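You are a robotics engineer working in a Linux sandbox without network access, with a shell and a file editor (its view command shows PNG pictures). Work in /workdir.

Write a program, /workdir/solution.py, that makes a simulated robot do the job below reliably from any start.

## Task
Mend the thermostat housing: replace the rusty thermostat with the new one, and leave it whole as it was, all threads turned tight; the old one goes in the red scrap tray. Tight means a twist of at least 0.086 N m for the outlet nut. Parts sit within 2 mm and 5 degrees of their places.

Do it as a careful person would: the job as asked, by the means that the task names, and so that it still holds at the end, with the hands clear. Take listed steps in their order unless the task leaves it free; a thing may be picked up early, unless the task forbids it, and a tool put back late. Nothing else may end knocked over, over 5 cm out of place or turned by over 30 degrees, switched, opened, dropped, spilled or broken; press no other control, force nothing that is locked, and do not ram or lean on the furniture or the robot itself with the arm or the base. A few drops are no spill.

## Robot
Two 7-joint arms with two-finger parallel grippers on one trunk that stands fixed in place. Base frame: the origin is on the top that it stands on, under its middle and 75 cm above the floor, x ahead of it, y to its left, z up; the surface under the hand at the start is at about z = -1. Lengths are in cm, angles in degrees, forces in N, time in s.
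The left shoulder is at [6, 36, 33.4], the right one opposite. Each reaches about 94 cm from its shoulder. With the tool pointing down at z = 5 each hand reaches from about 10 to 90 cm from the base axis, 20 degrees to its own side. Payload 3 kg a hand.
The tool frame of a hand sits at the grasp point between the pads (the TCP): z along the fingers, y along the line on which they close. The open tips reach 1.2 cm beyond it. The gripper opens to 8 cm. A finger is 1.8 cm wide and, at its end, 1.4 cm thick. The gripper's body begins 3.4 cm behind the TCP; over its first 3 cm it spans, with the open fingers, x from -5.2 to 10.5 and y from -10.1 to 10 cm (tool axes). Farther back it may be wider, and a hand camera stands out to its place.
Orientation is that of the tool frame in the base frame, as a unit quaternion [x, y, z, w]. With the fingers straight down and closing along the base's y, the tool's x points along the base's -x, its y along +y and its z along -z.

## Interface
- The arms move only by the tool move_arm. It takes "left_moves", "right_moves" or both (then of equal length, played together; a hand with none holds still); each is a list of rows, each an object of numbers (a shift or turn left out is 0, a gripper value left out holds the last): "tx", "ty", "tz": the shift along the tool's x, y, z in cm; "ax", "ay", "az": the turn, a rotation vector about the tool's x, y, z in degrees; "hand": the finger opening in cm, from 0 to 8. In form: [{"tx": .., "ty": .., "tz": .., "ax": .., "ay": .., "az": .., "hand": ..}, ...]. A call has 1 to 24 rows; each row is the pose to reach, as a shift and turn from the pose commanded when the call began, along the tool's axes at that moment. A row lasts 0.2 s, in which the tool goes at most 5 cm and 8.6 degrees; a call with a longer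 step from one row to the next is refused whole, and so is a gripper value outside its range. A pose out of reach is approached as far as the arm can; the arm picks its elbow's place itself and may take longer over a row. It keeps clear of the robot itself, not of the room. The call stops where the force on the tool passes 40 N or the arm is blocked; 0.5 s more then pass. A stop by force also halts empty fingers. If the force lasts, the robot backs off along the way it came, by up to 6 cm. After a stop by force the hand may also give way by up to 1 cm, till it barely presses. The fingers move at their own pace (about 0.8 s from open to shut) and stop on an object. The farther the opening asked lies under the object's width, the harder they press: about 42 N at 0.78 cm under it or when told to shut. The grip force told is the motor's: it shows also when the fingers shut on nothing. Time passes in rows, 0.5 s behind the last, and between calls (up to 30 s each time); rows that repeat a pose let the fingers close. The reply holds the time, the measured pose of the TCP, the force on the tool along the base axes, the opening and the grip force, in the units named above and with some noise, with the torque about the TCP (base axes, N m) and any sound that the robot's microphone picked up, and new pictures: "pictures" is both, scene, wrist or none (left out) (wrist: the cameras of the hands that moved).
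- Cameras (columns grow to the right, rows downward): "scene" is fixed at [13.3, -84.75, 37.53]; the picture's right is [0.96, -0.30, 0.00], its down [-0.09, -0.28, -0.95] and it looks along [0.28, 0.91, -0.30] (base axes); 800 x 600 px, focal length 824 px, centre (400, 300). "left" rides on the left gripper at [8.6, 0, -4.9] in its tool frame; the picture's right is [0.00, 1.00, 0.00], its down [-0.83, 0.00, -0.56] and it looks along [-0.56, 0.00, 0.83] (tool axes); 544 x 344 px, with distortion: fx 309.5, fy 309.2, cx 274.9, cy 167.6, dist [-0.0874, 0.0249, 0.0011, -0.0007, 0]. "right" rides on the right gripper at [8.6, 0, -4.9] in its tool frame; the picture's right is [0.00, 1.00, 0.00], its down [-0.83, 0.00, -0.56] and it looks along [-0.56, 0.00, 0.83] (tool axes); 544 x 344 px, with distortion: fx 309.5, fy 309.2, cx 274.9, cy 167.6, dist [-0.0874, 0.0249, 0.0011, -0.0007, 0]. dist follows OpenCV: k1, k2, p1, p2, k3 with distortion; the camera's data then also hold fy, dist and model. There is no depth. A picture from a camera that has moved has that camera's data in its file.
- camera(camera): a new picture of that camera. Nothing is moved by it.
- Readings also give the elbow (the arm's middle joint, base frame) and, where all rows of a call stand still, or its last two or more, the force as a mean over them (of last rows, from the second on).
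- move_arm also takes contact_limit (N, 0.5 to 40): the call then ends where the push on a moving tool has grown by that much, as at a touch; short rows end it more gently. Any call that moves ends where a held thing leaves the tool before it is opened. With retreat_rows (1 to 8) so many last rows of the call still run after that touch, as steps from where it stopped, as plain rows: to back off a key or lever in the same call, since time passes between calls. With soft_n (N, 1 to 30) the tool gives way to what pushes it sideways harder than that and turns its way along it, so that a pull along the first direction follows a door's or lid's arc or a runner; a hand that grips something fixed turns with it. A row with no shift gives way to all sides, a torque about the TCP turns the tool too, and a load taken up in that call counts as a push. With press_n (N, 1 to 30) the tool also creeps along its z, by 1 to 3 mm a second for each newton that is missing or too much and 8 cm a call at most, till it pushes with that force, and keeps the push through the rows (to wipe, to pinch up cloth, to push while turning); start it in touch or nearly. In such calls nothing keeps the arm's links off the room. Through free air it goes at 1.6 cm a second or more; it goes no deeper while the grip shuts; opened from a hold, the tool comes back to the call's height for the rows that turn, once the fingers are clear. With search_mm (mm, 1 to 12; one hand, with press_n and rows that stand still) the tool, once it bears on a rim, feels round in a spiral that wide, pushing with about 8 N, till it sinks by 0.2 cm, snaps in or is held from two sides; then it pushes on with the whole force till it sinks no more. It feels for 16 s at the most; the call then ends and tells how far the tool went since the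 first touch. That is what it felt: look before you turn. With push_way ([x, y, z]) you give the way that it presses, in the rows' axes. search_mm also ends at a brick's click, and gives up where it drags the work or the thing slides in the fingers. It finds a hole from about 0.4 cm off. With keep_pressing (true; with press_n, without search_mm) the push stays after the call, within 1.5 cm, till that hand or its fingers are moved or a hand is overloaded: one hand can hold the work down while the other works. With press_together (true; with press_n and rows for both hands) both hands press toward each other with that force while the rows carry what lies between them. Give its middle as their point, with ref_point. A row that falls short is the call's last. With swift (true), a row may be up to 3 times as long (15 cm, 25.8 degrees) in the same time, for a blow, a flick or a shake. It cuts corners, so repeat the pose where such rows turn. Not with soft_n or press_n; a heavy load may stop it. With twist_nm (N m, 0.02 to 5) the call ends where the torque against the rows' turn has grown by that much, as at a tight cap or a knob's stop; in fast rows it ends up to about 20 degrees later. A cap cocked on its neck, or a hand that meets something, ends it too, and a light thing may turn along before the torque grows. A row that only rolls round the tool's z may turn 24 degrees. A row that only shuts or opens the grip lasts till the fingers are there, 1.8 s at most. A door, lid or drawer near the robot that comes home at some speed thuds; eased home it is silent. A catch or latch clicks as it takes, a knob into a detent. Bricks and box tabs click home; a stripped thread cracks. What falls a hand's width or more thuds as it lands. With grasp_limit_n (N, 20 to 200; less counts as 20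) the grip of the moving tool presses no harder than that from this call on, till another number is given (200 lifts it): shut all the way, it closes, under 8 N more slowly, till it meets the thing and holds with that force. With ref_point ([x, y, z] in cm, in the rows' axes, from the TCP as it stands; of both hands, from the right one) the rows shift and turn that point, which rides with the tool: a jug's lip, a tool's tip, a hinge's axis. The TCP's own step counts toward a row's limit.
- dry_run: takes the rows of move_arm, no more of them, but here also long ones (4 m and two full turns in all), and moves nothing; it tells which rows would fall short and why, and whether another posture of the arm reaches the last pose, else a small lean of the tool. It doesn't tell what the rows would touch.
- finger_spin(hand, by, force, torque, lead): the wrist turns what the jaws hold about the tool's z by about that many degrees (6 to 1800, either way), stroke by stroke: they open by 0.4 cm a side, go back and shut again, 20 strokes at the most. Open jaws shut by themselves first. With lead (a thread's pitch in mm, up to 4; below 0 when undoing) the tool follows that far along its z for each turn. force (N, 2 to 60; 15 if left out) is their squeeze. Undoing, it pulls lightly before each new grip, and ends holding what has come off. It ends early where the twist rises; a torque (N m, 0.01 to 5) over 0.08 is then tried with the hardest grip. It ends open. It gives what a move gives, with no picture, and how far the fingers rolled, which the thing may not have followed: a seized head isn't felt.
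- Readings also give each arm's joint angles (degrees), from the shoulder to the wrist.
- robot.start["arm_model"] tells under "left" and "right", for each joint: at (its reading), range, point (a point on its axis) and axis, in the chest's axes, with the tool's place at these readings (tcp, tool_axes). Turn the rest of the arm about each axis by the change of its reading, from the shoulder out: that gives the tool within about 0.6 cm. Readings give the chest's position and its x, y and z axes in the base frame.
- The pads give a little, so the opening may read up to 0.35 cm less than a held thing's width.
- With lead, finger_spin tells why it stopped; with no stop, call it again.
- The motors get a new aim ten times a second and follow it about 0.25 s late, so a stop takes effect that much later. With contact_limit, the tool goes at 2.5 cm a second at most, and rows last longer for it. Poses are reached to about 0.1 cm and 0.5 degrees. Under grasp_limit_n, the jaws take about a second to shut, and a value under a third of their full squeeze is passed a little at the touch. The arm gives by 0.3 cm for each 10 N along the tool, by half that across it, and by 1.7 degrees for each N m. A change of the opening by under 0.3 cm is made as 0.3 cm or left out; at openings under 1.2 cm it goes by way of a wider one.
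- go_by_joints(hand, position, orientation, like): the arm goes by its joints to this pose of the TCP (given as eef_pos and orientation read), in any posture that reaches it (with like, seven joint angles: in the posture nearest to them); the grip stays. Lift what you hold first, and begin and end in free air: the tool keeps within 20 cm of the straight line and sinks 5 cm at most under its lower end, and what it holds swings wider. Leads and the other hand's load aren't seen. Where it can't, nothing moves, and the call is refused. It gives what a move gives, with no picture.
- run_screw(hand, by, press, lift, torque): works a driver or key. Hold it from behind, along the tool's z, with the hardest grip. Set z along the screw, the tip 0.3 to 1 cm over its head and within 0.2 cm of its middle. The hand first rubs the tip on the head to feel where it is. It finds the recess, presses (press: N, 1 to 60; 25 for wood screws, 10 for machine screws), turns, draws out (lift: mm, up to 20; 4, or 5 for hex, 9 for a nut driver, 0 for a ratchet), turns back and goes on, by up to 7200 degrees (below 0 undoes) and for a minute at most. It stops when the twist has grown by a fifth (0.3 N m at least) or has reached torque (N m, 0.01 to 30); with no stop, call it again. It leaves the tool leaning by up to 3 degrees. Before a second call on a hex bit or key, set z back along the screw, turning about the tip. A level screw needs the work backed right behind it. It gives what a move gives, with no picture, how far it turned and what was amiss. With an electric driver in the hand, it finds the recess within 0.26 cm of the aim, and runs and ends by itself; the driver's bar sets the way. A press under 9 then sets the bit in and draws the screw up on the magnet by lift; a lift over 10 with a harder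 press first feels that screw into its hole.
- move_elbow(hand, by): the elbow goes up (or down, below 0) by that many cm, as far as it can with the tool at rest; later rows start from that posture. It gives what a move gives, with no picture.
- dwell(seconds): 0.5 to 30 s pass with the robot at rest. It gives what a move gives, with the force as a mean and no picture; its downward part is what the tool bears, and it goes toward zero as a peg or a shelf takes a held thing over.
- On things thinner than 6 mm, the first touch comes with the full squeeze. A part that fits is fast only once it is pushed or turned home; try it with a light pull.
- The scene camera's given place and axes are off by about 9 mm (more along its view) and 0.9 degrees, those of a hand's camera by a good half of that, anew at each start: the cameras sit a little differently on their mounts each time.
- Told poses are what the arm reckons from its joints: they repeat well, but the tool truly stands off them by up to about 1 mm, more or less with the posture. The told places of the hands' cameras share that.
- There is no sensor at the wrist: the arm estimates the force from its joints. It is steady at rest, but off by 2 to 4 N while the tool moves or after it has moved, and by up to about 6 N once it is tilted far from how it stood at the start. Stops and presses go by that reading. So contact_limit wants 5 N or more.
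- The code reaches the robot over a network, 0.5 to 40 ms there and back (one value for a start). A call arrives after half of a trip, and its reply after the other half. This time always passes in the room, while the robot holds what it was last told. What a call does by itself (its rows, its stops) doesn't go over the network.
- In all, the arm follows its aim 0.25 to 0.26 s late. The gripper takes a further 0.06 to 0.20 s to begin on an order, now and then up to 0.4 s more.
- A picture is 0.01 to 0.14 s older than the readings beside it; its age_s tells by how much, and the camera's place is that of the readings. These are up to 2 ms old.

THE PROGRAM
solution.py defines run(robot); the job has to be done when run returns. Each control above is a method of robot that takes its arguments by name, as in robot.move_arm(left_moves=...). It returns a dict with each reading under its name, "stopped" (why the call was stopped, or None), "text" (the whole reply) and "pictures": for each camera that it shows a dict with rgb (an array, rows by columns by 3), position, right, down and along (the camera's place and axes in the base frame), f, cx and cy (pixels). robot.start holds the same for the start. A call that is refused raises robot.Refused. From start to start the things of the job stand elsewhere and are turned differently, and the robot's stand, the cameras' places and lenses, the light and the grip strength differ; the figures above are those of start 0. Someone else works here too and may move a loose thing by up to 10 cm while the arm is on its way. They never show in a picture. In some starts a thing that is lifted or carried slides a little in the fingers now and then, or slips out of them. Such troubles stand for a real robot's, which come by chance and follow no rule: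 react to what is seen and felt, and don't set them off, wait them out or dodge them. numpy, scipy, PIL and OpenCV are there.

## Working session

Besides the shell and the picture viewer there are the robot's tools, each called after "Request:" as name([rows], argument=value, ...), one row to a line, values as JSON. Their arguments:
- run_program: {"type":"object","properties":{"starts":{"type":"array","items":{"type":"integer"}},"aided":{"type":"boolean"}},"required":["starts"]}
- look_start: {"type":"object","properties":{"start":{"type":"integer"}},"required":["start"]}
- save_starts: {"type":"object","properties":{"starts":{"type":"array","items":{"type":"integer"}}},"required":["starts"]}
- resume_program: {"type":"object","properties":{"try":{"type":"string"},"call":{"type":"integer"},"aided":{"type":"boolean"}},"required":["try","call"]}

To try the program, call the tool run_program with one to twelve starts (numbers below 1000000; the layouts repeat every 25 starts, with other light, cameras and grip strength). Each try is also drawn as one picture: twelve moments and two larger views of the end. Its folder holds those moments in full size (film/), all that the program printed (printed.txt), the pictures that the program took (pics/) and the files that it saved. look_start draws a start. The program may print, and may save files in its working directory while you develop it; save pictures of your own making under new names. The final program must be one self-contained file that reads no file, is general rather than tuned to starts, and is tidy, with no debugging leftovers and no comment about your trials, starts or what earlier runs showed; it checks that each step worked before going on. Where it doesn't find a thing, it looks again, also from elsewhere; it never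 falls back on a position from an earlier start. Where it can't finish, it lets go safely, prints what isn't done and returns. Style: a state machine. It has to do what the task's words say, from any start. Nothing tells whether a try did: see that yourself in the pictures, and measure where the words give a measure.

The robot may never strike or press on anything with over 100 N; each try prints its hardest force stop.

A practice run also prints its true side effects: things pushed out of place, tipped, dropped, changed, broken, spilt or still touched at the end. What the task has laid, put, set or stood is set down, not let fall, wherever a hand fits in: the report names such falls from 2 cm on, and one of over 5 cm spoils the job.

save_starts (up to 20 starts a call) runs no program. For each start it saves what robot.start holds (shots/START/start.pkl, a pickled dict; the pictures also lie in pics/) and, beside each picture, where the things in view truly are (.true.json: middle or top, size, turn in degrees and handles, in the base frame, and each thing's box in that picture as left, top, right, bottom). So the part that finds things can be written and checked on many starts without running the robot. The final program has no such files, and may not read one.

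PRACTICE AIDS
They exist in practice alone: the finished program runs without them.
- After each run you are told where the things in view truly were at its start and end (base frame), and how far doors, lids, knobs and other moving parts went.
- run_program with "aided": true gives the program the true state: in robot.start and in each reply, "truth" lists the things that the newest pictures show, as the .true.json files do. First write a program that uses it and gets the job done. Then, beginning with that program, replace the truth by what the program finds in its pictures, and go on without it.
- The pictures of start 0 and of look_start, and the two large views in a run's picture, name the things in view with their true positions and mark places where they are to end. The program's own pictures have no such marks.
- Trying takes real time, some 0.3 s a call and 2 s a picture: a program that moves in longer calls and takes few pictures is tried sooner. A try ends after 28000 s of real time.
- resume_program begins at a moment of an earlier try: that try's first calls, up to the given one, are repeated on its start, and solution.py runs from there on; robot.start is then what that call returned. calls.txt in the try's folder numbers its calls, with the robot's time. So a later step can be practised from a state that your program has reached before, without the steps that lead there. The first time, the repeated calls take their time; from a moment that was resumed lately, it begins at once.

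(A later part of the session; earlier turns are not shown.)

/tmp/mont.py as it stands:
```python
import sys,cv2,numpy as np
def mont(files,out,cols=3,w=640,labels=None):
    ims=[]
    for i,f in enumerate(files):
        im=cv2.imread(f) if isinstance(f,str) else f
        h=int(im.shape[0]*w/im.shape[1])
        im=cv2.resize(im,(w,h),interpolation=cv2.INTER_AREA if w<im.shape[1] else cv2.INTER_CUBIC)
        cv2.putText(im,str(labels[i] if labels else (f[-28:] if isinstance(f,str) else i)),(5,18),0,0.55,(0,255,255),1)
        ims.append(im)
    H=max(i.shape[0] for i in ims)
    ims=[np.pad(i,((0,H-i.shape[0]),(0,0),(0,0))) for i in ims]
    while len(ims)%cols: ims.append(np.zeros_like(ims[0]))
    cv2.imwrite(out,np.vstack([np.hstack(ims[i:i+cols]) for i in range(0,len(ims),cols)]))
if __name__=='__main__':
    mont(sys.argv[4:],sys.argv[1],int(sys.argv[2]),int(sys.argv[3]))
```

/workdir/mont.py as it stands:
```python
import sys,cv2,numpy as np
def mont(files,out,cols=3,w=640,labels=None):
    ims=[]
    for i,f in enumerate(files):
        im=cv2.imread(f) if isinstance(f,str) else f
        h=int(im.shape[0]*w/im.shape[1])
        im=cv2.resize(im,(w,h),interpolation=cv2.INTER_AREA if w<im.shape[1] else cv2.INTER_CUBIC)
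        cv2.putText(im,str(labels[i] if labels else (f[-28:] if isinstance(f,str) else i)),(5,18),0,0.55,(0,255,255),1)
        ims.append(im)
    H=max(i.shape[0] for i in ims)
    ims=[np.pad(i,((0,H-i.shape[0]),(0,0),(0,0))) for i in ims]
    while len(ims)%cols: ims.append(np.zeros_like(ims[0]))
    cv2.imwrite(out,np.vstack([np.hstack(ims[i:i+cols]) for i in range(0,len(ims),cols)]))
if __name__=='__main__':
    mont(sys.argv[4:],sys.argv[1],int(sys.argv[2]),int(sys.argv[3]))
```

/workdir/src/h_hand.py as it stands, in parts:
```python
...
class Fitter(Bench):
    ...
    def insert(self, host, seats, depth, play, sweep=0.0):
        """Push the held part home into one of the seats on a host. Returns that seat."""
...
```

```bash
cd /workdir && cp solution.py /tmp/final_v62.py && rm -rf /tmp/src_v62 && cp -r src /tmp/src_v62 && cat src/g_bench.py
```

```text
# ---------------------------------------------------------------- getting about and finding things

# Joint angles from where an arm begins its work to where it waits; it swings folded up, clear of the walls.
SWING = np.array([[60, -22, 0, 135, 0, 67, 0], [20, -45, 0, 158, 0, 67, 0],
                  [-80, -45, 0, 158, 0, 67, 0], [-90, 0, 0, 110, 0, 70, 0.0]])
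READY, ASIDE = SWING[0], SWING[-1]
HUB = np.array([26.0, 0.0, 24.0])
TABLE_CELLS = np.stack(np.meshgrid(np.arange(-40.0, 80), np.arange(-65.0, 66), indexing='ij'), -1)
WALL_MARGIN, SKIRT, OVER_ALL = 1.5, 12.0, 35.0
# Each time that no hand gets at a thing, this much more room is left round it and the fingers pass this much closer.
ELBOW_ROOM, DARING = 4.0, 0.2
# What a way costs: beginning it afresh, changing arms for it, a way that is hard to go, and one that cannot be gone.
FRESH_START, CHANGE_OF_ARMS, AWKWARD, HOPELESS = 5.0, 15.0, 20.0, 100.0
BATCH = 64
# Which pose of a way stands above the task's first one.
ABOVE = 5
NEAR_VIEW, FAR_VIEW = (6, 10, 15, 22), (22, 32)
# The yaws from which the right hand looks at a place, in the order in which they are tried.
VIEW_SIDES = np.array([50, 130, 210, 290, 170, 90, 350])


def detours(straight, place):
    """Other crossings for a load: round a place, and high over everything."""
    skirting, high = straight.copy(), straight[:, [0, 0, 2, 4, 4]]
    leave, arrive = bearing(straight[:, [0, 4], :3] - place).T
    skirting[:, 1:4, :2] = place[:2] + SKIRT * heading(np.linspace(leave, leave + wrap(arrive - leave), 3, axis=1))
    high[:, 1:4, 2] = OVER_ALL
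    return [skirting, high]


def routes(start, tasks, heights, skirted):
    """Ways from a pose through each task's poses: up, across and down, turning either way.

    They lead across straight, by the hub, or on a detour that avoids the skirted thing, if there is one.
    """
    options = []
    short_turn = wrap(tasks[:, 0, 3] - start[3])
    for turn in (short_turn, short_turn - np.copysign(360, short_turn)):
        work = tasks.copy()
        work[..., 3] += (start[3] + turn - tasks[:, 0, 3])[:, None]
        first = np.tile(start, (len(tasks), 1, 1))
        straight = np.linspace(first[:, 0], work[:, 0], 5, axis=1)
        straight[..., 2] = np.maximum(straight[..., 2], heights[:, None])
        by_hub = straight[:, [0, 0, 2, 4, 4]]
        by_hub[:, 1:4, :3] = HUB
        crossings = [straight, by_hub] + (detours(straight, skirted.place) if skirted else [])
        options += [np.concatenate([first, across, work], 1) for across in crossings]
    return np.stack(options)


def shortfall(margins, least, wanted):
    """The cost of the narrowest margin along each way."""
    margin = margins.min(1)
    return HOPELESS * (margin < least) + AWKWARD * np.clip((wanted - margin) / (wanted - least), 0, 2) ** 2


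def view_tasks(place, yaws, heights):
    """Poses from which the hand camera shows a place."""
    return np.array([[[*(place[:2] - heading(yaw) * (slope * (height + 5) - 8.6)), place[2] + height, yaw, 0]]
                     for height in heights for slope in (0.6, 0.85) for yaw in yaws])


class Bench:
    """The things on the table, and the arms that move among them."""

    def __init__(self, robot, work, others):
        self.robot, self.work, self.things = robot, work, [work, *others]
        self.workplace = Thing('workplace', work.solids)
        self.arms = [Arm(robot, side) for side in SIDES]
        self.arm = None
        self.table, self.bare, self.wall = -0.5, None, None
        self.held, self.hold, self.origins = None, None, []
        self.homes, self.lost, self.bumps = {}, [], []
        self.hemmed_in, self.balks = set(), Counter()

    def other(self, arm):
        return self.arms[1 - self.arms.index(arm)]

    def host(self, part):
        """The thing that bears a part, or the part itself."""
        return next((thing for thing in self.things if part in thing.parts), part)

    def frame(self, part):
        host = self.host(part)
        return part.frame if host is part else host.frame @ host.parts[part]

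    def around(self, thing):
        return [other for other in [*self.things, self.held] if other not in (thing, None)]

    def stands(self, thing):
        """Whether a thing stands upright on the bare table."""
        upright = thing.lean < 15 and abs(thing.place[2] - self.table) < 0.3
        return upright and not any(other.covers(thing) for other in self.things)

    def detach(self, part):
        """A part is no longer where it was: in the hand, on a host or on the table."""
        host = self.host(part)
        part.frame = self.frame(part)
        self.hemmed_in.discard(part)
        if part is self.held:
            part.frame, self.held = self.arm.frame @ self.hold, None
        elif host is part:
            self.things.remove(part)
        else:
            host.bear({other: frame for other, frame in host.parts.items() if other is not part})

    def miss(self, part):
        """Note that a part has to be searched for."""
        self.detach(part)
        self.lost.append(part)

    def lose(self, part, why):
        """Miss a part. Returns the trouble to raise."""
        self.miss(part)
        return Trouble(f'the {part.name} {why}')

    def crossing_heights(self, start, ends):
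        """How high the tool has to go so that its load and its body pass over what stands near each straight way."""
        hang, width = 2.5, 9.0
        if self.held:
            load = carried(self.arm.frame @ self.hold, self.held.corners) - self.arm.position
            span = np.linalg.norm(load[:, :2], axis=1).max()
            hang, width = 1.0 - load[:, 2].min() + span * (1 if self.held.lean > 15 else 0.12), span + 3.5
        ways = np.linspace(start[:3], ends[:, :3], 24) * (1, 1, 0) + (0, 0, self.table + 2)
        heights = np.full(len(ends), self.table + hang + 0.5)
        for thing in self.things:
            if not thing.tall:
                distance = thing.distance(ways).min(0)
                heights = np.maximum(heights, thing.top + np.select([distance < width, distance < 15], [hang, 0], -99))
        return heights

    def crowding(self, arm, poses, track, other_joints, opening, spare):
        """What it costs that an arm comes near the robot, the room or the things along each of its tracks."""
        own, centres = self_clearance(track, arm.side, other_joints)
        fingers = np.array([(0, side * (opening / 2 + y), z) for side in (-1, 1) for y, z in FINGER_BALLS])
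        from_wall = -(centres[..., :2] @ self.wall[:2] + self.wall[2]) - WALL_MARGIN
        room = (np.minimum(centres[..., 2] - self.table, from_wall) - ARM_BALLS[:, 4]).min(-1)
        centres = np.concatenate([centres, riding(poses, fingers)], 2)
        radii = np.r_[ARM_BALLS[:, 4], [FINGER_RADIUS - DARING * self.balks[spare]] * len(fingers)]
        for thing in self.things:
            if thing is not spare:
                room = np.minimum(room, (thing.distance(centres, 3.0) - radii).min(-1))
        return shortfall(own, 0.5, 6) + shortfall(room, 0.3, 3)

    def risk(self, ways):
        """What it costs to carry a load close by a tall thing, or high up or over things, where a slip is worse."""
        poses = np.linspace(ways[:, :ABOVE], ways[:, 1:ABOVE + 1], 8)
        below, rim = poses[..., :3] * (1, 1, 0) + (0, 0, self.table), riding(poses, carried(self.hold, self.held.rim))
        over = np.any([thing.distance(below) < 0.5 for thing in self.things], 0)
        grazing = np.any([thing.distance(rim).min(-1) < 1.5 for thing in self.things if thing.tall], 0)
        lengths = np.linalg.norm(below[-1] - below[0], axis=2)
        return (ways[:, :, 2].max(1) - ways[:, -1, 2]) / 2 + ((over + 5.0 * grazing).mean(0) * lengths).sum(1)

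    def rate(self, arm, tasks, opening=3.0, spare=None, afresh=True):
        """The best way for an arm through each task, and what it costs. The spare thing is meant to be touched."""
        if len(tasks) > BATCH:
            halves = [self.rate(arm, half, opening, spare, afresh) for half in np.array_split(tasks, 2)]
            return [np.concatenate(results) for results in zip(*halves)]
        joints, others = (READY, ASIDE) if afresh else (arm.joints, self.other(arm).joints)
        start = pose_of(link_frames(READY, arm.side)[7]) if afresh else arm.pose
        options = routes(start, tasks, self.crossing_heights(start, tasks[:, 0]), self.held and self.work)
        ways = options.reshape(-1, *options.shape[2:])
        poses = np.linspace(ways[:, :-1], ways[:, 1:], 5, axis=2)[:, :, 1:].reshape(len(ways), -1, 5)
        poses, track, short = (values[:, 3:] for values in (poses, *roll_out(joints, poses, arm.side)))
        play = np.minimum(track - JOINT_LOW, JOINT_HIGH - track).min(-1)
        length = abs(np.diff(ways, axis=1)).sum(1) @ (2, 2, 2, 1, 2)
        costs = shortfall(play, 1.5, 12) + HOPELESS * (short.max(1) > 1) + length / 100
        possible = costs < HOPELESS
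        costs[possible] += self.crowding(arm, poses[possible], track[possible], others, opening, spare)
        if self.held:
            costs += self.risk(ways)
        for place in self.bumps:
            costs += 2 * AWKWARD * (np.linalg.norm(ways[:, ABOVE, :3] - place, axis=1) < 4)
        costs = costs.reshape(len(options), -1)
        return costs.min(0), options[costs.argmin(0), range(len(tasks))]

    def approach(self, tasks, opening=None, spare=None, extra=lambda arm: 0.0, limit=HOPELESS):
        """Bring a hand above the first pose of the easiest task. Returns which task that is."""
        @cache
        def rated(arm, afresh):
            costs, ways = self.rate(arm, np.array(tasks), opening or self.arm.gap + 1, spare, afresh)
            return costs + extra(arm), ways

        options = [(self.arm, False, 0), (self.arm, True, FRESH_START)]
        options += [] if self.held else [(self.other(self.arm), True, CHANGE_OF_ARMS)]
        if rated(self.arm, False)[0].min() > FRESH_START:
            options.sort(key=lambda option: rated(*option[:2])[0].min() + option[2])
        for arm, afresh, _ in options[:1] + [option for option in options[1:] if option[1]]:
            costs, ways = rated(arm, afresh)
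            if afresh and costs.min() < limit:
                self.take_up(arm)
                rated.cache_clear()
                costs, ways = rated(arm, False)
            for index in np.argsort(costs)[:24]:
                if costs[index] < limit and arm.reaches(ways[index][1:]):
                    self.travel(ways[index], None if self.held else opening)
                    return index
        raise OutOfReach('no hand gets there')

    def travel(self, way, opening):
        """Go up and across. After a bump all ways are gone more slowly, and those to the same place are shunned."""
        step = (2.0 if self.held else 3.0) / (1 + len(self.bumps))
        try:
            self.arm.move(way[1], step=step)
            self.arm.move(*way[2:ABOVE + 1], opening=opening, step=step)
        except Bump:
            self.bumps.append(way[ABOVE, :3])
            raise

    def withdraw(self):
        """Lift the working hand clear of everything, into the posture from which it begins."""
        arm = self.arm
        ready = pose_of(link_frames(READY, arm.side)[7])
        _, (way,) = self.rate(arm, np.array([[ready]]), afresh=False)
        arm.strive(way[1], step=2.5)
        arm.play(subdivide(way[1:], 3.0, 7.5))
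        with suppress(self.robot.Refused):
            arm.take_posture(READY)

    def take_up(self, arm):
        """Let this arm work, with the other one out of its way."""
        way_in = SWING[-2::-1] if self.arm else [READY]
        if self.arm:
            self.withdraw()
        if arm is not self.arm:
            self.arm = None
            for joints in SWING[1:]:
                self.other(arm).take_posture(joints)
            for joints in way_in:
                arm.take_posture(joints)
            self.arm = arm

    def look(self, arm=None):
        arm = arm or self.arm
        other = self.other(arm)
        body = MAST_CAPSULES + placed_capsules(arm.joints, arm.side, 3) + placed_capsules(other.joints, other.side)
        picture = Picture(self.robot.camera(camera=arm.side)['pictures'][arm.side], arm, body)
        if self.held:
            self.held.frame = arm.frame @ self.hold
            picture.hide_thing(self.held)
        return picture

    def views(self, place, heights, spare=None):
        """Pictures of a place from up to three sides, each with empty jaws at another opening."""
        arm, openings, taken = self.arm, (7.0, 4.0, 1.5), []
        for side in -arm.sign * VIEW_SIDES:
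            yaws = [yaw for yaw in side + np.arange(-30, 31, 15) if all(abs(wrap(yaw - other)) > 30 for other in taken)]
            if yaws and len(taken) < len(openings):
                tasks, opening = view_tasks(place, yaws, heights), openings[len(taken)]
                prices = tasks[:, 0, 2] - tasks[0, 0, 2] + abs(tasks[:, 0, 3] - side) / 15
                with suppress(OutOfReach):
                    self.approach(tasks, opening, spare, lambda other: prices + HOPELESS * (other is not arm))
                    arm.jaws(0 if self.held else opening)
                    taken.append(arm.pose[3])
                    yield self.look()

    def sees(self, thing, *pictures):
        """Bring a thing's frame up to date from pictures. Returns whether they show it."""
        before, others = thing.frame, self.around(thing)
        rise = 0.0 if self.arm.calibrated else 1.0
        seen = align(pictures, thing, others, (0.7, 0.7, rise, 0, 0, 5)) > 0.45
        if not seen:
            frames = [frame_at(before[:3, 3], yaw) @ frame_at(-before[:3, 3]) @ before
                      for yaw in np.arange(0, thing.period, 10) - thing.period // 20 * 10]
            seen = (spot(pictures, thing, frames, (18, 18), others, 8, rise) > 0.25
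                    and align(pictures, thing, others, (0.7, 0.7, rise, 0, 0, 5)) > 0.5)
        thing.frame = frame_at((0, 0, before[2, 3] - thing.place[2])) @ thing.frame if seen else before
        return seen

    def guesses(self, thing):
        """Places on the table at which to look for a thing: where it was, then ever farther from there."""
        places = np.array([(*place, self.table) for place in [thing.place[:2], *product((12, 30), (-35, 0, 35))]])
        return places[np.argsort(np.linalg.norm(places - thing.place, axis=1))]

    def find(self, thing):
        """Look for a thing, from elsewhere if need be. Returns whether it was in view where it was thought to be."""
        place = thing.place
        if self.sees(thing, self.look()):
            return np.linalg.norm(thing.place - place) < 1.5
        if not any(self.sees(thing, picture) for picture in self.views(place, FAR_VIEW)):
            raise self.lose(thing, 'is not to be seen')
        return False

    def search(self, thing, hint):
        """Look all over the table for a lost thing, and see how it lies."""
        last = thing.frame
        for guess in self.guesses(thing):
            pictures = list(self.views(guess, FAR_VIEW))
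            thing.frame = frame_at(guess, bearing(last[:, 0]))
            if pictures and (self.sees_standing(thing, pictures) or self.traces(thing, pictures, hint)):
                alike = [thing.frame @ frame_at(0, turn) for turn in range(0, 360, thing.period)]
                thing.frame = min(alike, key=lambda frame: angle_between(frame, last))
                if self.stands(thing):
                    thing.frame = frame_at((*thing.place[:2], self.table), thing.yaw)
                self.lost.remove(thing)
                self.things.append(thing)
                return
        thing.frame = last
        raise Trouble(f'the {thing.name} is nowhere to be seen')

    def close_views(self, thing, place):
        return list(self.views(place, np.add(NEAR_VIEW, thing.radius)))

    def sees_standing(self, thing, pictures):
        """Whether a wide thing stands on the table by these pictures, and also from close by."""
        return (thing.wide and self.sees(thing, *pictures) and self.stands(thing)
                and self.sees(thing, *self.close_views(thing, thing.place) or pictures))

    def traces(self, part, pictures, hint):
        """Look closely where the pictures show a fallen part's paint, and at a hint. Returns whether it is there."""
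        if part.period > 120:
            return False
        size = part.radius
        places = likely_places(pictures, part, self.things, part.place - (22, 22, size), part.place + (22, 22, 15))
        bare = self.cells()[self.bare]
        places = [place for place in places if np.linalg.norm((bare - place)[:, :2], axis=1).min() < 2]
        for place in places[:1] + [hint] + places[1:3]:
            pictures = self.close_views(part, place)
            if len(pictures) > 1:
                if place is not hint:
                    place = likely_places(pictures, part, self.things, place - 3 * size, place + 3 * size)[0]
                if tumble(pictures, part, self.things, place, self.table) > 0.58:
                    return True
        return False

    def calibrate(self, thing):
        """Measure the camera's mount from views round a thing; the first camera also measures the table's height."""
        arm = self.arm
        sights = [(picture, thing.place) for picture in self.views(thing.place + (0, 0, 4), (10, 14, 20, 28), thing)
                  if self.sees(thing, picture)]
        if len(sights) < 2 or np.ptp([place for _, place in sights], axis=0).max() > 1.5:
            self.find(thing)
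            raise Trouble(f'the {thing.name} was not seen in one place from two sides')
        pictures, freedom = [picture for picture, _ in sights], (1, 1, not self.other(arm).calibrated, 0, 0, 5)
        if align(pictures, thing, self.around(thing), freedom, calibrate=True, reaches=(16, 10, 6, 4, 3, 2, 2)) < 0.45:
            raise Trouble(f'the views of the {thing.name} do not agree')
        arm.calibrated = True

    def set_table(self, height):
        """All the things stand on a table of this height."""
        self.table = height
        for thing in self.things:
            thing.frame = frame_at((*thing.place[:2], height), thing.yaw)
        self.workplace.frame = self.work.frame

    def cells(self):
        return np.dstack([TABLE_CELLS, np.full(TABLE_CELLS.shape[:2], self.table)])

    def map_table(self, pictures, board):
        """Note which cells are table top with nothing tall on it, and the wall along its edge behind a board."""
        cells = self.cells()
        bare = [plan_view([picture], cells, ['table'])[0] > 0.5 for picture in pictures]
        covered = [thing.distance(cells) < 1.5 for thing in self.things if thing is not board]
        self.bare = ndimage.binary_opening(ndimage.binary_closing(np.any(bare + covered, 0)))
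        edges = ConvexHull(TABLE_CELLS[self.bare]).equations
        edges = edges[edges[:, :2] @ heading(board.yaw) > 0.85]
        self.wall = edges[np.argmax(edges @ (*carried(board.frame, board.corners)[:, :2].mean(0), 1))]

    def free_places(self, thing, margin, near, count, apart):
        """Places apart from each other where a thing can stand on the table, the nearest first.

        The place where the work was last worked on is kept free for it.
        """
        cells = self.cells()
        room = ndimage.distance_transform_edt(self.bare & (cells[..., 0] > 0))
        for other in self.around(thing) + [self.workplace] * (thing is not self.work):
            room = np.minimum(room, other.distance(cells) - ELBOW_ROOM * self.balks[other])
        cells, places = cells[room > thing.radius + margin], []
        while len(cells) and len(places) < count:
            places.append(cells[np.linalg.norm(cells[:, :2] - near[:2], axis=1).argmin()])
            cells = cells[np.linalg.norm(cells - places[-1], axis=1) > apart]
        return places
```

View /workdir/runs/062_start3023/film.png

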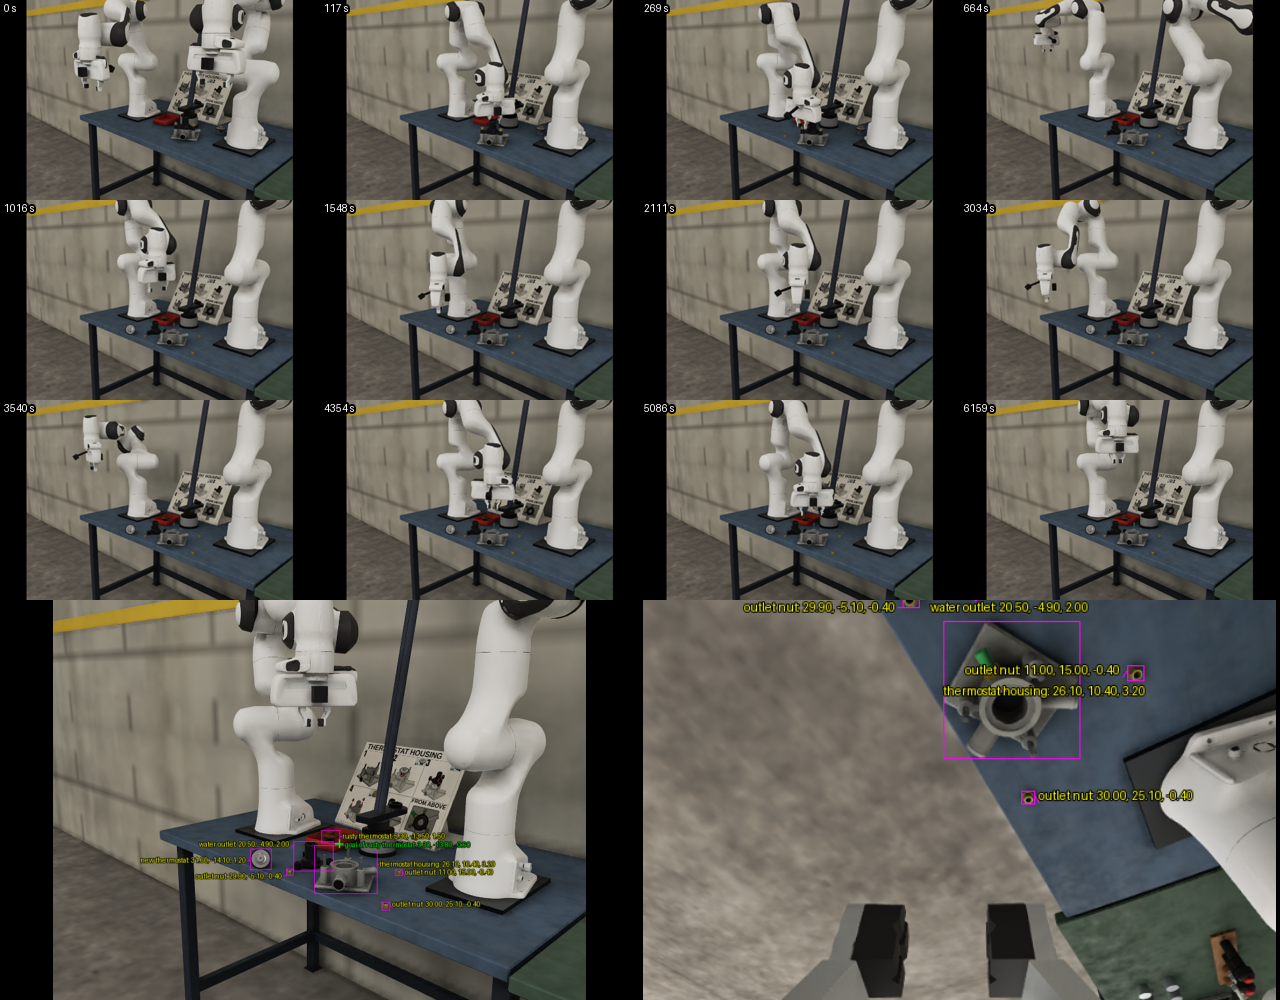

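```bash
cd /workdir && cat src/f_see.py; ls runs/062_start3023/pics | wc -l; ls runs/062_start3023/pics | sort -n | sed -n '200,204p'; cat runs/062_start3023/pics/$(ls runs/062_start3023/pics | sort -n | grep json | sed -n 100p) | tr -d ' \n'
```

```text
# ---------------------------------------------------------------- seeing

# Mean and spread of log(red / green), log(blue / green) and log brightness, each relative to the blue table top.
PAINTS = {
    'table': ((0.0, 0.0, -0.1), (0.06, 0.055, 0.5)),
    'grey': ((0.20, -0.24, 0.45), (0.06, 0.07, 0.40)),
    'black': ((0.19, -0.20, -0.9), (0.08, 0.09, 0.45)),
    'brass': ((0.38, -0.85, 0.25), (0.08, 0.22, 0.5)),
    'rust': ((0.75, -0.7, -0.15), (0.18, 0.2, 0.5)),
    'green': ((-0.85, -0.85, 0.0), (0.35, 0.25, 0.5)),
    'red': ((1.4, -0.25, -0.4), (0.35, 0.15, 0.55))}
MIXES = {'print': {'grey': 1, 'black': 1}, 'rubber': {'grey': 0.5, 'black': 1}, 'brown': {'rust': 1, 'brass': 1}}
LOOKALIKES = {'grey': ('grey', 'rubber'), 'black': ('black', 'rubber'),
              'brass': ('brass', 'brown'), 'brown': ('brass', 'brown')}
# Print differs from the floor and the walls by this much fine detail in its log brightness.
PRINT_DETAIL = 0.05
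MOUNT_LEEWAY = np.array([0.4, 0.4, 0.8, 0.008, 0.008, 0.008])


class Picture:
    """A hand camera's picture, with the odds of each paint at each pixel."""

    def __init__(self, shot, arm, body):
        self.arm = arm
        self.told = frame_at(shot['position'])
        self.told[:3, :3] = np.column_stack([shot['right'], shot['down'], shot['along']])
        self.focus, self.centre = np.array([shot['f'], shot['fy']]), np.array([shot['cx'], shot['cy']])
        self.distortion = shot['dist']
        self.fingers = Thing('fingers', finger_solids(arm.gap), arm.frame)
        self.rgb = cv2.GaussianBlur(np.float32(shot['rgb']), (0, 0), 0.7)
        red, green, blue = np.moveaxis(np.log(self.rgb + 4), 2, 0)
        colour = np.stack([red - green, blue - green, (red + green + blue) / 3], -1)
        known = arm.table_colour
        blueness = np.percentile((blue - red)[green > 3.5], 88) if known is None else known[1] - known[0]
        bluish = (blue - red > blueness - 0.15) & (green > 3.5)
        if known is None or bluish.mean() > 0.03:
            arm.table_colour = np.median(colour[bluish], 0)
        colour -= arm.table_colour
        odds = [(1 + (((colour - np.float32(mean)) / np.float32(spread)) ** 2).sum(2) / 8) ** -5.5 / np.prod(spread)
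                for mean, spread in PAINTS.values()]
        self.odds = dict(zip(PAINTS, np.float32(odds / (sum(odds) + 1e-3))))
        for mix, shares in MIXES.items():
            self.odds[mix] = sum(share * self.odds[paint] for paint, share in shares.items())
        detail = abs(green - cv2.blur(green, (9, 9))) * cv2.erode(self.odds['print'], np.ones((9, 9)))
        self.odds['print'] *= np.clip(cv2.blur(detail, (61, 61)) / PRINT_DETAIL, 0, 1) ** 2
        self.clear = np.ones(self.rgb.shape[:2], np.float32)
        ball = rings([(0.5, -1), (1.1, -0.4), (1.1, 0.4), (0.5, 1)], 8)
        for a, b, radius in body:
            self.hide(np.vstack([a + radius * ball, b + radius * ball]))
        self.beside_robot = self.clear > 0
        for solid in self.fingers.solids:
            self.hide(carried(arm.frame, solid.corners * (1, 1, 1.3)))

    def hide(self, corners):
        corners = corners[within(self.frame, corners)[:, 2] > 1]
        if len(corners):
            cv2.fillConvexPoly(self.clear, cv2.convexHull(np.int32(self.pixels(corners))), 0)

    def hide_thing(self, thing, paints=None):
        for solid in thing.solids:
            if paints is None or solid.paint in paints:
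                self.hide(carried(thing.frame, solid.corners))

    @property
    def frame(self):
        return self.told @ nudge(self.arm.mount)

    def pixels(self, points):
        local = within(self.frame, points)
        x, y = np.moveaxis(local[..., :2] / np.maximum(local[..., 2:], 0.1), -1, 0)
        k1, k2, p1, p2, _ = self.distortion
        r2 = np.minimum(x * x + y * y, 2)
        scale = 1 + k1 * r2 + k2 * r2 * r2 + 2 * (p1 * np.clip(y, -2, 2) + p2 * np.clip(x, -2, 2))
        return np.stack([x * scale + p2 * r2, y * scale + p1 * r2], -1) * self.focus + self.centre

    def shows(self, points, margin=4):
        pixels = self.pixels(points)
        inside = np.clip(pixels, margin, np.subtract(self.rgb.shape[1::-1], 1 + margin))
        beside_robot = self.beside_robot[np.int32(inside[..., 1]), np.int32(inside[..., 0])]
        at_hand = np.linalg.norm(points - self.fingers.place, axis=-1) < 5
        return (pixels == inside).all(-1) & (beside_robot | at_hand)

    def outline(self, thing, others, spacing):
        """Points on a thing's visible outline, the step of one pixel outward at each, and the paint inside."""
        camera = self.frame
        points, steps, owners = [np.zeros((0, 3))], [np.zeros((0, 3))], []
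        for index, solid in enumerate(thing.solids):
            corners = carried(thing.frame, solid.corners)
            local = within(camera, corners)
            if not solid.crisp or local[:, 2].min() < 0.5:
                continue
            flat = local[:, :2] / local[:, 2:] * self.focus
            hull = cv2.convexHull(np.float32(flat), returnPoints=False)[:, 0]
            after = np.roll(hull, -1)
            lengths = np.minimum(np.linalg.norm(flat[after] - flat[hull], axis=1), 600)
            along = np.interp(np.arange(0.5, lengths.sum(), spacing), np.r_[0, lengths.cumsum()], range(len(hull) + 1))
            edge = along.astype(int)
            tangents = corners[after[edge]] - corners[hull[edge]]
            found = corners[hull[edge]] + (along - edge)[:, None] * tangents
            outward = np.cross(tangents, found - camera[:3, 3])
            size = within(camera, found)[:, 2:] / self.focus[0]
            points.append(found)
            steps.append(size * outward / np.linalg.norm(outward, axis=1, keepdims=True))
            owners += [index] * len(found)
        points, steps, owners = np.concatenate(points), np.concatenate(steps), np.array(owners, int)
        seen = self.shows(points)
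        points, steps, owners = points[seen], steps[seen], owners[seen]
        targets = np.concatenate([points + offset * steps for offset in (-0.5, 0.5, 2.5)])
        solids, met, _ = first_hits([thing, *others], camera[:3, 3], targets)
        paints = np.array([solid.paint for solid in solids] + [''])
        inner, outer, beyond = met.reshape(3, -1)
        keep = (inner == owners) & (paints[outer] != paints[owners]) & (paints[beyond] == paints[outer])
        return points[keep], steps[keep], paints[owners[keep]]

    def edges(self, points, steps, paints, reach):
        """How many pixels outward of each outline point the picture has its edge, and how sure that is."""
        offsets = np.arange(-reach - 3, reach + 4)
        where = np.float32(self.pixels(points[:, None] + offsets[:, None] * steps[:, None]))
        colours = cv2.remap(self.rgb, where, None, cv2.INTER_LINEAR, borderMode=cv2.BORDER_REPLICATE)
        odds = np.zeros(where.shape[:2])
        for paint in set(paints):
            odds[paints == paint] = cv2.remap(self.odds[paint], where[paints == paint], None, cv2.INTER_LINEAR)
        slope = np.linalg.norm(colours[:, 3:-1] - colours[:, 1:-3], axis=2)
        before, here, after = slope[:, :-2], slope[:, 1:-1], slope[:, 2:]
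        inside, outside = np.maximum(odds[:, :-6], odds[:, 1:-5]), np.minimum(odds[:, 5:-1], odds[:, 6:])
        sure = (here > before) * (here >= after) * here / (here + 10) * np.clip(1.5 * (inside - outside), 0, 1)
        best = np.arange(len(points)), np.argmax(sure / (1 + (offsets[3:-3] / reach) ** 2), 1)
        shift = 0.5 * (after - before)[best] / np.maximum((2 * here - before - after)[best], 1e-3)
        return offsets[3:-3][best[1]] + np.clip(shift, -0.5, 0.5), sure[best]


def levers(frame, points, ways):
    """How far the points go along their ways for each shift and turn of a frame that carries them."""
    ways = ways @ frame[:3, :3]
    return np.hstack([ways, np.cross(within(frame, points), ways)])


def align(pictures, thing, others, freedom, yaw=0.0, calibrate=False, reaches=(10, 6, 4, 3, 2), lax=1.0):
    """Move a thing till its outline lies on the pictures' edges. Returns the share that does.

    The freedom is how far it may shift and turn, along level axes at the yaw. Calibrating also moves the camera.
    """
    arm = pictures[0].arm
    frame, pivot = thing.frame, frame_at(thing.place, yaw)
    leeway = np.r_[freedom[:3], np.radians(freedom[3:]), MOUNT_LEEWAY * calibrate]
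    change, share = np.r_[np.zeros(6), arm.mount * calibrate], 0.0
    for reach in reaches:
        rows, misses, weights, slack = [], [], [], []
        for picture in pictures:
            jobs = [(thing, [*others, picture.fingers], 1)] + [(picture.fingers, [], 0)] * calibrate
            for measured, hiding, moves in jobs:
                points, steps, paints = picture.outline(measured, hiding, 3.0)
                if len(points):
                    miss, sure = picture.edges(points, steps, paints, reach)
                    gain = steps / (steps ** 2).sum(1, keepdims=True)
                    rows.append(np.hstack([moves * levers(pivot, points, gain), -levers(picture.frame, points, gain)]))
                    misses.append(miss)
                    weights.append(sure)
                    slack.append(1.0 + 0.04 * np.linalg.norm(gain, axis=1))
        if sum(map(len, rows)) < 10:
            return 0.0
        rows, misses, weights = np.concatenate(rows), np.concatenate(misses), np.concatenate(weights)
        wanted, scaled, left = misses + rows @ change, rows * leeway, misses
        for scale in reach * np.array([1, 0.5, 0.3, 0.3]):
            weighted = scaled.T * weights / (1 + (left / scale) ** 2) ** 2 / 2.0
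            change = leeway * np.linalg.solve(weighted @ scaled + np.eye(12), weighted @ wanted)
            left = wanted - rows @ change
        share = np.mean((abs(left) < lax * np.concatenate(slack)) & (weights > 0.15))
        thing.frame = pivot @ nudge(change[:6]) @ np.linalg.inv(pivot) @ frame
        if calibrate:
            arm.mount = change[6:]
    return share


def plan_view(pictures, points, paints):
    """The odds of each paint at a grid of points, over all the pictures that show them."""
    total, count = [0.015] * len(paints), 0.1
    for picture in pictures:
        where = np.float32(picture.pixels(points))
        shown = cv2.remap(picture.clear, where, None, cv2.INTER_NEAREST)
        total = [known + shown * cv2.remap(picture.odds[paint], where, None, cv2.INTER_LINEAR)
                 for known, paint in zip(total, paints)]
        count = count + shown
    return [known / count for known in total]


def probes(thing, eye, ground):
    """Points on a thing and on the ground round it as seen from the eye, and their paints."""
    corners = carried(thing.frame, thing.corners)
    floor = corners[:, 2].min()
    shadow = (eye + (corners - eye) * (eye[2] - floor) / (eye[2] - corners[:, 2:]))[:, :2]
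    margin = 0.16 * np.ptp(shadow, axis=0)
    xs, ys = np.linspace(shadow.min(0) - margin, shadow.max(0) + margin, 30).T
    targets = np.stack([*np.meshgrid(xs, ys), np.full((30, 30), floor)], -1).reshape(-1, 3)
    solids, met, points = first_hits([thing], eye, targets)
    away, nearest = ndimage.distance_transform_edt(met.reshape(30, 30) < 0, return_indices=True)
    heights = points.reshape(30, 30, 3)[tuple(nearest)].reshape(-1, 3)[:, 2:]
    keep = (away.ravel() < 3.2) & (away.ravel() != 1)
    points = eye + (targets - eye) * (eye[2] - heights) / (eye[2] - floor)
    return points[keep], [solids[index].paint if index >= 0 else ground for index in met[keep]]


def likely_frames(pictures, thing, frames, span, cell, ground, count):
    """The best matches of a thing's paints among the frames, each shifted by up to span in x and y."""
    centre = frames[0][:3, 3]
    eye = pictures[0].frame[:3, 3] if len(pictures) == 1 else centre + (0, 0, 200)
    sets = [probes(Thing(thing.name, thing.solids, frame), eye, ground) for frame in frames]
    sets = [(np.int32(np.round((points - centre) / (cell, cell, 2 * cell))), paints) for points, paints in sets]
    pad = max(abs(cells[:, :2]).max() for cells, _ in sets)
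    half = np.int32(np.divide(span, cell))
    grid = np.stack(np.meshgrid(*(cell * np.arange(-n - pad, n + pad + 1) for n in half), 0, indexing='ij'), -1)
    wanted = {(level, paint) for cells, paints in sets for level, paint in zip(cells[:, 2], paints)}
    layers = {}
    for level in {level for level, _ in wanted}:
        keys = [key for key in wanted if key[0] == level]
        points = grid[:, :, 0] + centre + (0, 0, 2 * cell * level)
        layers.update(zip(keys, plan_view(pictures, points, [paint for _, paint in keys])))
    scores = []
    for cells, paints in sets:
        sums = {paint: np.zeros(2 * half + 1, np.float32) for paint in set(paints)}
        for (i, j, level), paint in zip(cells + (pad, pad, 0), paints):
            sums[paint] += layers[level, paint][i:i + 2 * half[0] + 1, j:j + 2 * half[1] + 1]
        scores.append(np.average([np.log(0.05 + total / paints.count(paint)) for paint, total in sums.items()], 0,
                                 [min(paints.count(paint), 8) for paint in sums]))
    scores, found = np.array(scores), []
    for _ in range(count):
        k, i, j = np.unravel_index(scores.argmax(), scores.shape)
        found.append((np.exp(scores[k, i, j]), frame_at((*cell * ((i, j) - half), 0)) @ frames[k]))
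        for layer, frame in zip(scores, frames):
            if angle_between(frame, frames[k]) < 35:
                cv2.circle(layer, (int(j), int(i)), int(0.6 * thing.radius / cell), -9, -1)
    return found


def spot(pictures, thing, frames, span, others, count, rise=0.0):
    """Put a thing where its paints and its outline match best, but not within another. Returns how well they do."""
    cell, reaches, results = 0.25 * thing.radius ** 0.5, np.geomspace(10 + thing.radius / 1.5, 3, 5, dtype=int), []
    for score, thing.frame in likely_frames(pictures, thing, frames, span, cell, 'table', count):
        if not results or score > 0.7 * results[0][1]:
            share = align(pictures, thing, others, (2, 2, rise, 0, 0, 10), reaches=reaches)
            if not any(other.covers(thing) for other in others):
                results.append((share * score, score, thing.frame))
    match, _, thing.frame = max(results, key=lambda result: result[0], default=(0, 0, frames[0]))
    return match


def likely_places(pictures, part, others, low, high):
    """The places in a box where the pictures show most of a part's paint that is not another thing's."""
    paint = part.solids[0].paint
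    for picture, thing in product(pictures, others):
        picture.hide_thing(thing, ('print', *LOOKALIKES[paint]))
    cell = 0.3 * part.radius ** 0.5
    grid = np.stack(np.meshgrid(*(np.arange(*ends, cell) for ends in zip(low, high)), indexing='ij'), -1)
    votes = np.prod([0.2 + plan_view([picture], grid.reshape(len(grid), -1, 3), [paint])[0] for picture in pictures], 0)
    votes = ndimage.gaussian_filter(votes.reshape(grid.shape[:3]), 0.4 * part.radius / cell, mode='constant')
    peaks = votes == ndimage.maximum_filter(votes, 5)
    return grid[peaks][np.argsort(-votes[peaks])[:30]]


def tumble(pictures, part, others, place, table):
    """Turn a part about a place into the way that it lies in the pictures. Returns how well it matches them."""
    place = (*place[:2], max(place[2], table + 0.4 * part.radius))
    leans, sway = (range(0, 181, 30), 20) if part.wide or place[2] > table + 1.5 else (NUT_RESTS, 2)

    def match(reaches, lax=1.0):
        share = align(pictures, part, others, (1, 1, 1, sway, sway, 20), reaches=reaches, lax=lax)
        return share * (carried(part.frame, part.corners)[:, 2].min() > table - 0.5)

    rough, fine = [], []
    for lean, roll in product(leans, range(0, part.period, 30)):
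        for way in np.linspace(0, 360, max(1, round(12 * heading(lean)[1])), endpoint=False):
            turn = frame_at(place, way) @ nudge([0, 0, 0, 0, np.radians(lean), 0]) @ frame_at(0, roll)
            part.frame = turn @ frame_at(-part.corners.mean(0))
            rough.append((match((16, 10, 6, 4)), part.frame))
    for _, part.frame in sorted(rough, key=lambda result: -result[0])[:10]:
        fine.append((match((6, 4, 3, 2, 2), lax=0.35), part.frame))
    _, part.frame = max(fine, key=lambda result: result[0])
    return match([2])


def seat_camera(pictures):
    """Find roughly how the camera sits on its mount, from the fingers that it shows."""
    arm, fingers = pictures[0].arm, pictures[0].fingers
    shifts = np.mgrid[-1.4:1.5:0.1, -1.4:1.5:0.1, -2.4:2.5:0.15].reshape(3, -1).T
    points, steps, paints = pictures[0].outline(fingers, [], 12)
    scores = np.zeros(len(shifts))
    for point, step, paint in zip(points, steps, paints):
        moved = point - shifts @ pictures[0].frame[:3, :3].T
        where = np.float32(pictures[0].pixels(np.stack([moved - 3 * step, moved + 3 * step])))
        for picture in pictures:
            inside, outside = cv2.remap(picture.odds[paint], where, None, cv2.INTER_LINEAR, None, cv2.BORDER_REPLICATE)
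            scores += inside * (1.2 - outside)
    arm.mount = np.r_[arm.mount[:3] + shifts[scores.argmax()], np.zeros(3)]
1792
511_right.png
517_right.json
517_right.png
522_right.json
522_right.png
{"position":[40.62,5.54,22.39],"right":[0.4959,-0.8684,0.0015],"down":[-0.7186,-0.4095,0.5621],"along":[-0.4876,-0.2798,-0.8271],"f":309.5,"cx":274.9,"cy":167.6,"fy":309.2,"dist":[-0.0874,0.0249,0.0011,-0.0007,0],"model":"radial","age_s":0.048}
```

```bash
cd /workdir && python - <<'E'
import glob,sys,re
sys.path.insert(0,'.')
from mont import mont
d='runs/062_start3023'
n=lambda f:int(re.findall(r'(\d+)_[a-z]+.png',f)[0])
p=sorted(glob.glob(d+'/pics/*.png'),key=n)
q=p[84:84+64]
mont(q,'view/m3023.png',8,240,[n(f) for f in q])
E
cat dev/off.py
```

```text
import pickle, sys, time, glob, json
sys.path.insert(0,'/workdir')
from mont import mont
for _f in sorted(glob.glob('/workdir/src/*.py')): exec(compile(open(_f).read(),_f,'exec'))
np.set_printoptions(precision=2,suppress=True,linewidth=200)
NUT_IN_JAWS = np.array([[-1, 0, 0, 0], [0, 1, 0, 0], [0, 0, -1, 1.5], [0, 0, 0, 1.0]])
class FakeRobot:
    class Refused(Exception): pass
    def __init__(s):
        s.start={'stopped':None}
        for side in SIDES:
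            T=link_frames(READY,side)[7]
            s.start.update({side+'_eef_pos':T[:3,3],side+'_orientation':Rotation.from_matrix(T[:3,:3]).as_quat(),side+'_joint angles':READY,side+'_finger_gap':8,side+'_wrist_force':[0,0,0],side+'_ft_torque':[0,0,0]})
def run_dir(run): return sorted(glob.glob(f'/workdir/runs/{run}'))[-1]
def looks(run): return pickle.load(open(run_dir(run)+'/looks.pkl','rb'))
def fresh(name):
    J=Job(FakeRobot()); t=next(t for t in [J.housing,J.outlet,J.old,J.new,J.tray,J.leaflet,*J.nuts] if t.name==name); t.bear({}); return t
def look(run,n):
    L=looks(run); k=int(np.argmin([abs(l['n']-n) for l in L])); l=L[k]; f=sorted((f for f in glob.glob(run_dir(run)+'/pics/*.png') if '/000_' not in f),key=lambda f:int(f.split('/')[-1].split('_')[0]))[k][:-4]
    shot=json.load(open(f+'.json')); shot['rgb']=cv2.imread(f+'.png')[...,::-1]
    arm=Arm(FakeRobot(),l['side']); arm.frame,arm.gap,arm.mount,arm.table_colour=l['frame'],l['gap'],l['mount'],l['colour']
    body=MAST_CAPSULES+[c for q,s in zip(l['joints'],SIDES) for c in placed_capsules(q,s,3 if s==l['side'] else 7)]
    T=[]
    for name,fr,parts in l['things']:
        t=fresh(name); t.frame=fr; t.bear({fresh(a):b for a,b in parts})
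        if fr is not None: T.append(t)
    return Picture(shot,arm,body),T,l
class Loader(pickle.Unpickler):
    def persistent_load(s,i): return FakeRobot() if i=='robot' else globals()[i]
def ck(run,n): return Loader(open(f'{run_dir(run)}/ck{n}.pkl','rb')).load()[0]
COL=dict(table=(160,80,20),grey=(170,170,170),black=(20,20,20),brass=(0,220,255),rust=(20,70,140),green=(0,200,0),red=(0,0,220))
def classes(p): return np.uint8(sum(p.odds[k][...,None]*np.array(COL[k]) for k in COL))
def draw(p,things,k=1.5,reach=3):
    im=cv2.resize(np.uint8(np.clip((p.rgb[...,::-1]/255)**0.8*255,0,255)),None,fx=k,fy=k,interpolation=cv2.INTER_CUBIC)
    A=[*things,p.fingers]
    for t in A:
        pts,st,pa=p.outline(t,[o for o in A if o is not t],4.0)
        if len(pts):
            m,s=p.edges(pts,st,pa,reach)
            for u,mi,si in zip(p.pixels(pts),m,s):
                cv2.circle(im,tuple(np.int32(np.round(((u+.5)*k-.5)*8))),10 if k>1.5 else 6,(0,255,0) if si>.15 and abs(mi)<1.2 else (0,0,255) if si>.15 else (255,0,255),-1,cv2.LINE_AA,3)
    return im
def plan(J,extra=(),k=5):
    b=J.bench; im=np.zeros((120*k,131*k,3),np.uint8)+40
    im[np.kron(b.bare[::-1,::-1],np.ones((k,k)))>0]=(120,70,30)
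    px=lambda P:np.int32(np.stack([(65.5-P[...,1])*k,(79.5-P[...,0])*k],-1))
    for t in b.things+([b.held] if b.held else []):
        for s in t.solids: cv2.fillConvexPoly(im,cv2.convexHull(px(carried(t.frame,s.corners))),COL.get(s.paint,(200,200,200)))
    for c,r in (((0,0),5),((-3,36),11),((-3,-36),11)): cv2.circle(im,px(np.array(c)),r*k,(255,255,255),2)
    w=b.wall; p=-w[2]*w[:2]; d=np.array([-w[1],w[0]]); cv2.line(im,px(p+99*d),px(p-99*d),(0,0,255),2)
    for p in extra: cv2.circle(im,px(np.array(p)),3,(0,255,0),-1)
    cv2.circle(im,px(b.arm.position),6,(255,0,255),2)
    return im[5*k:95*k]
```

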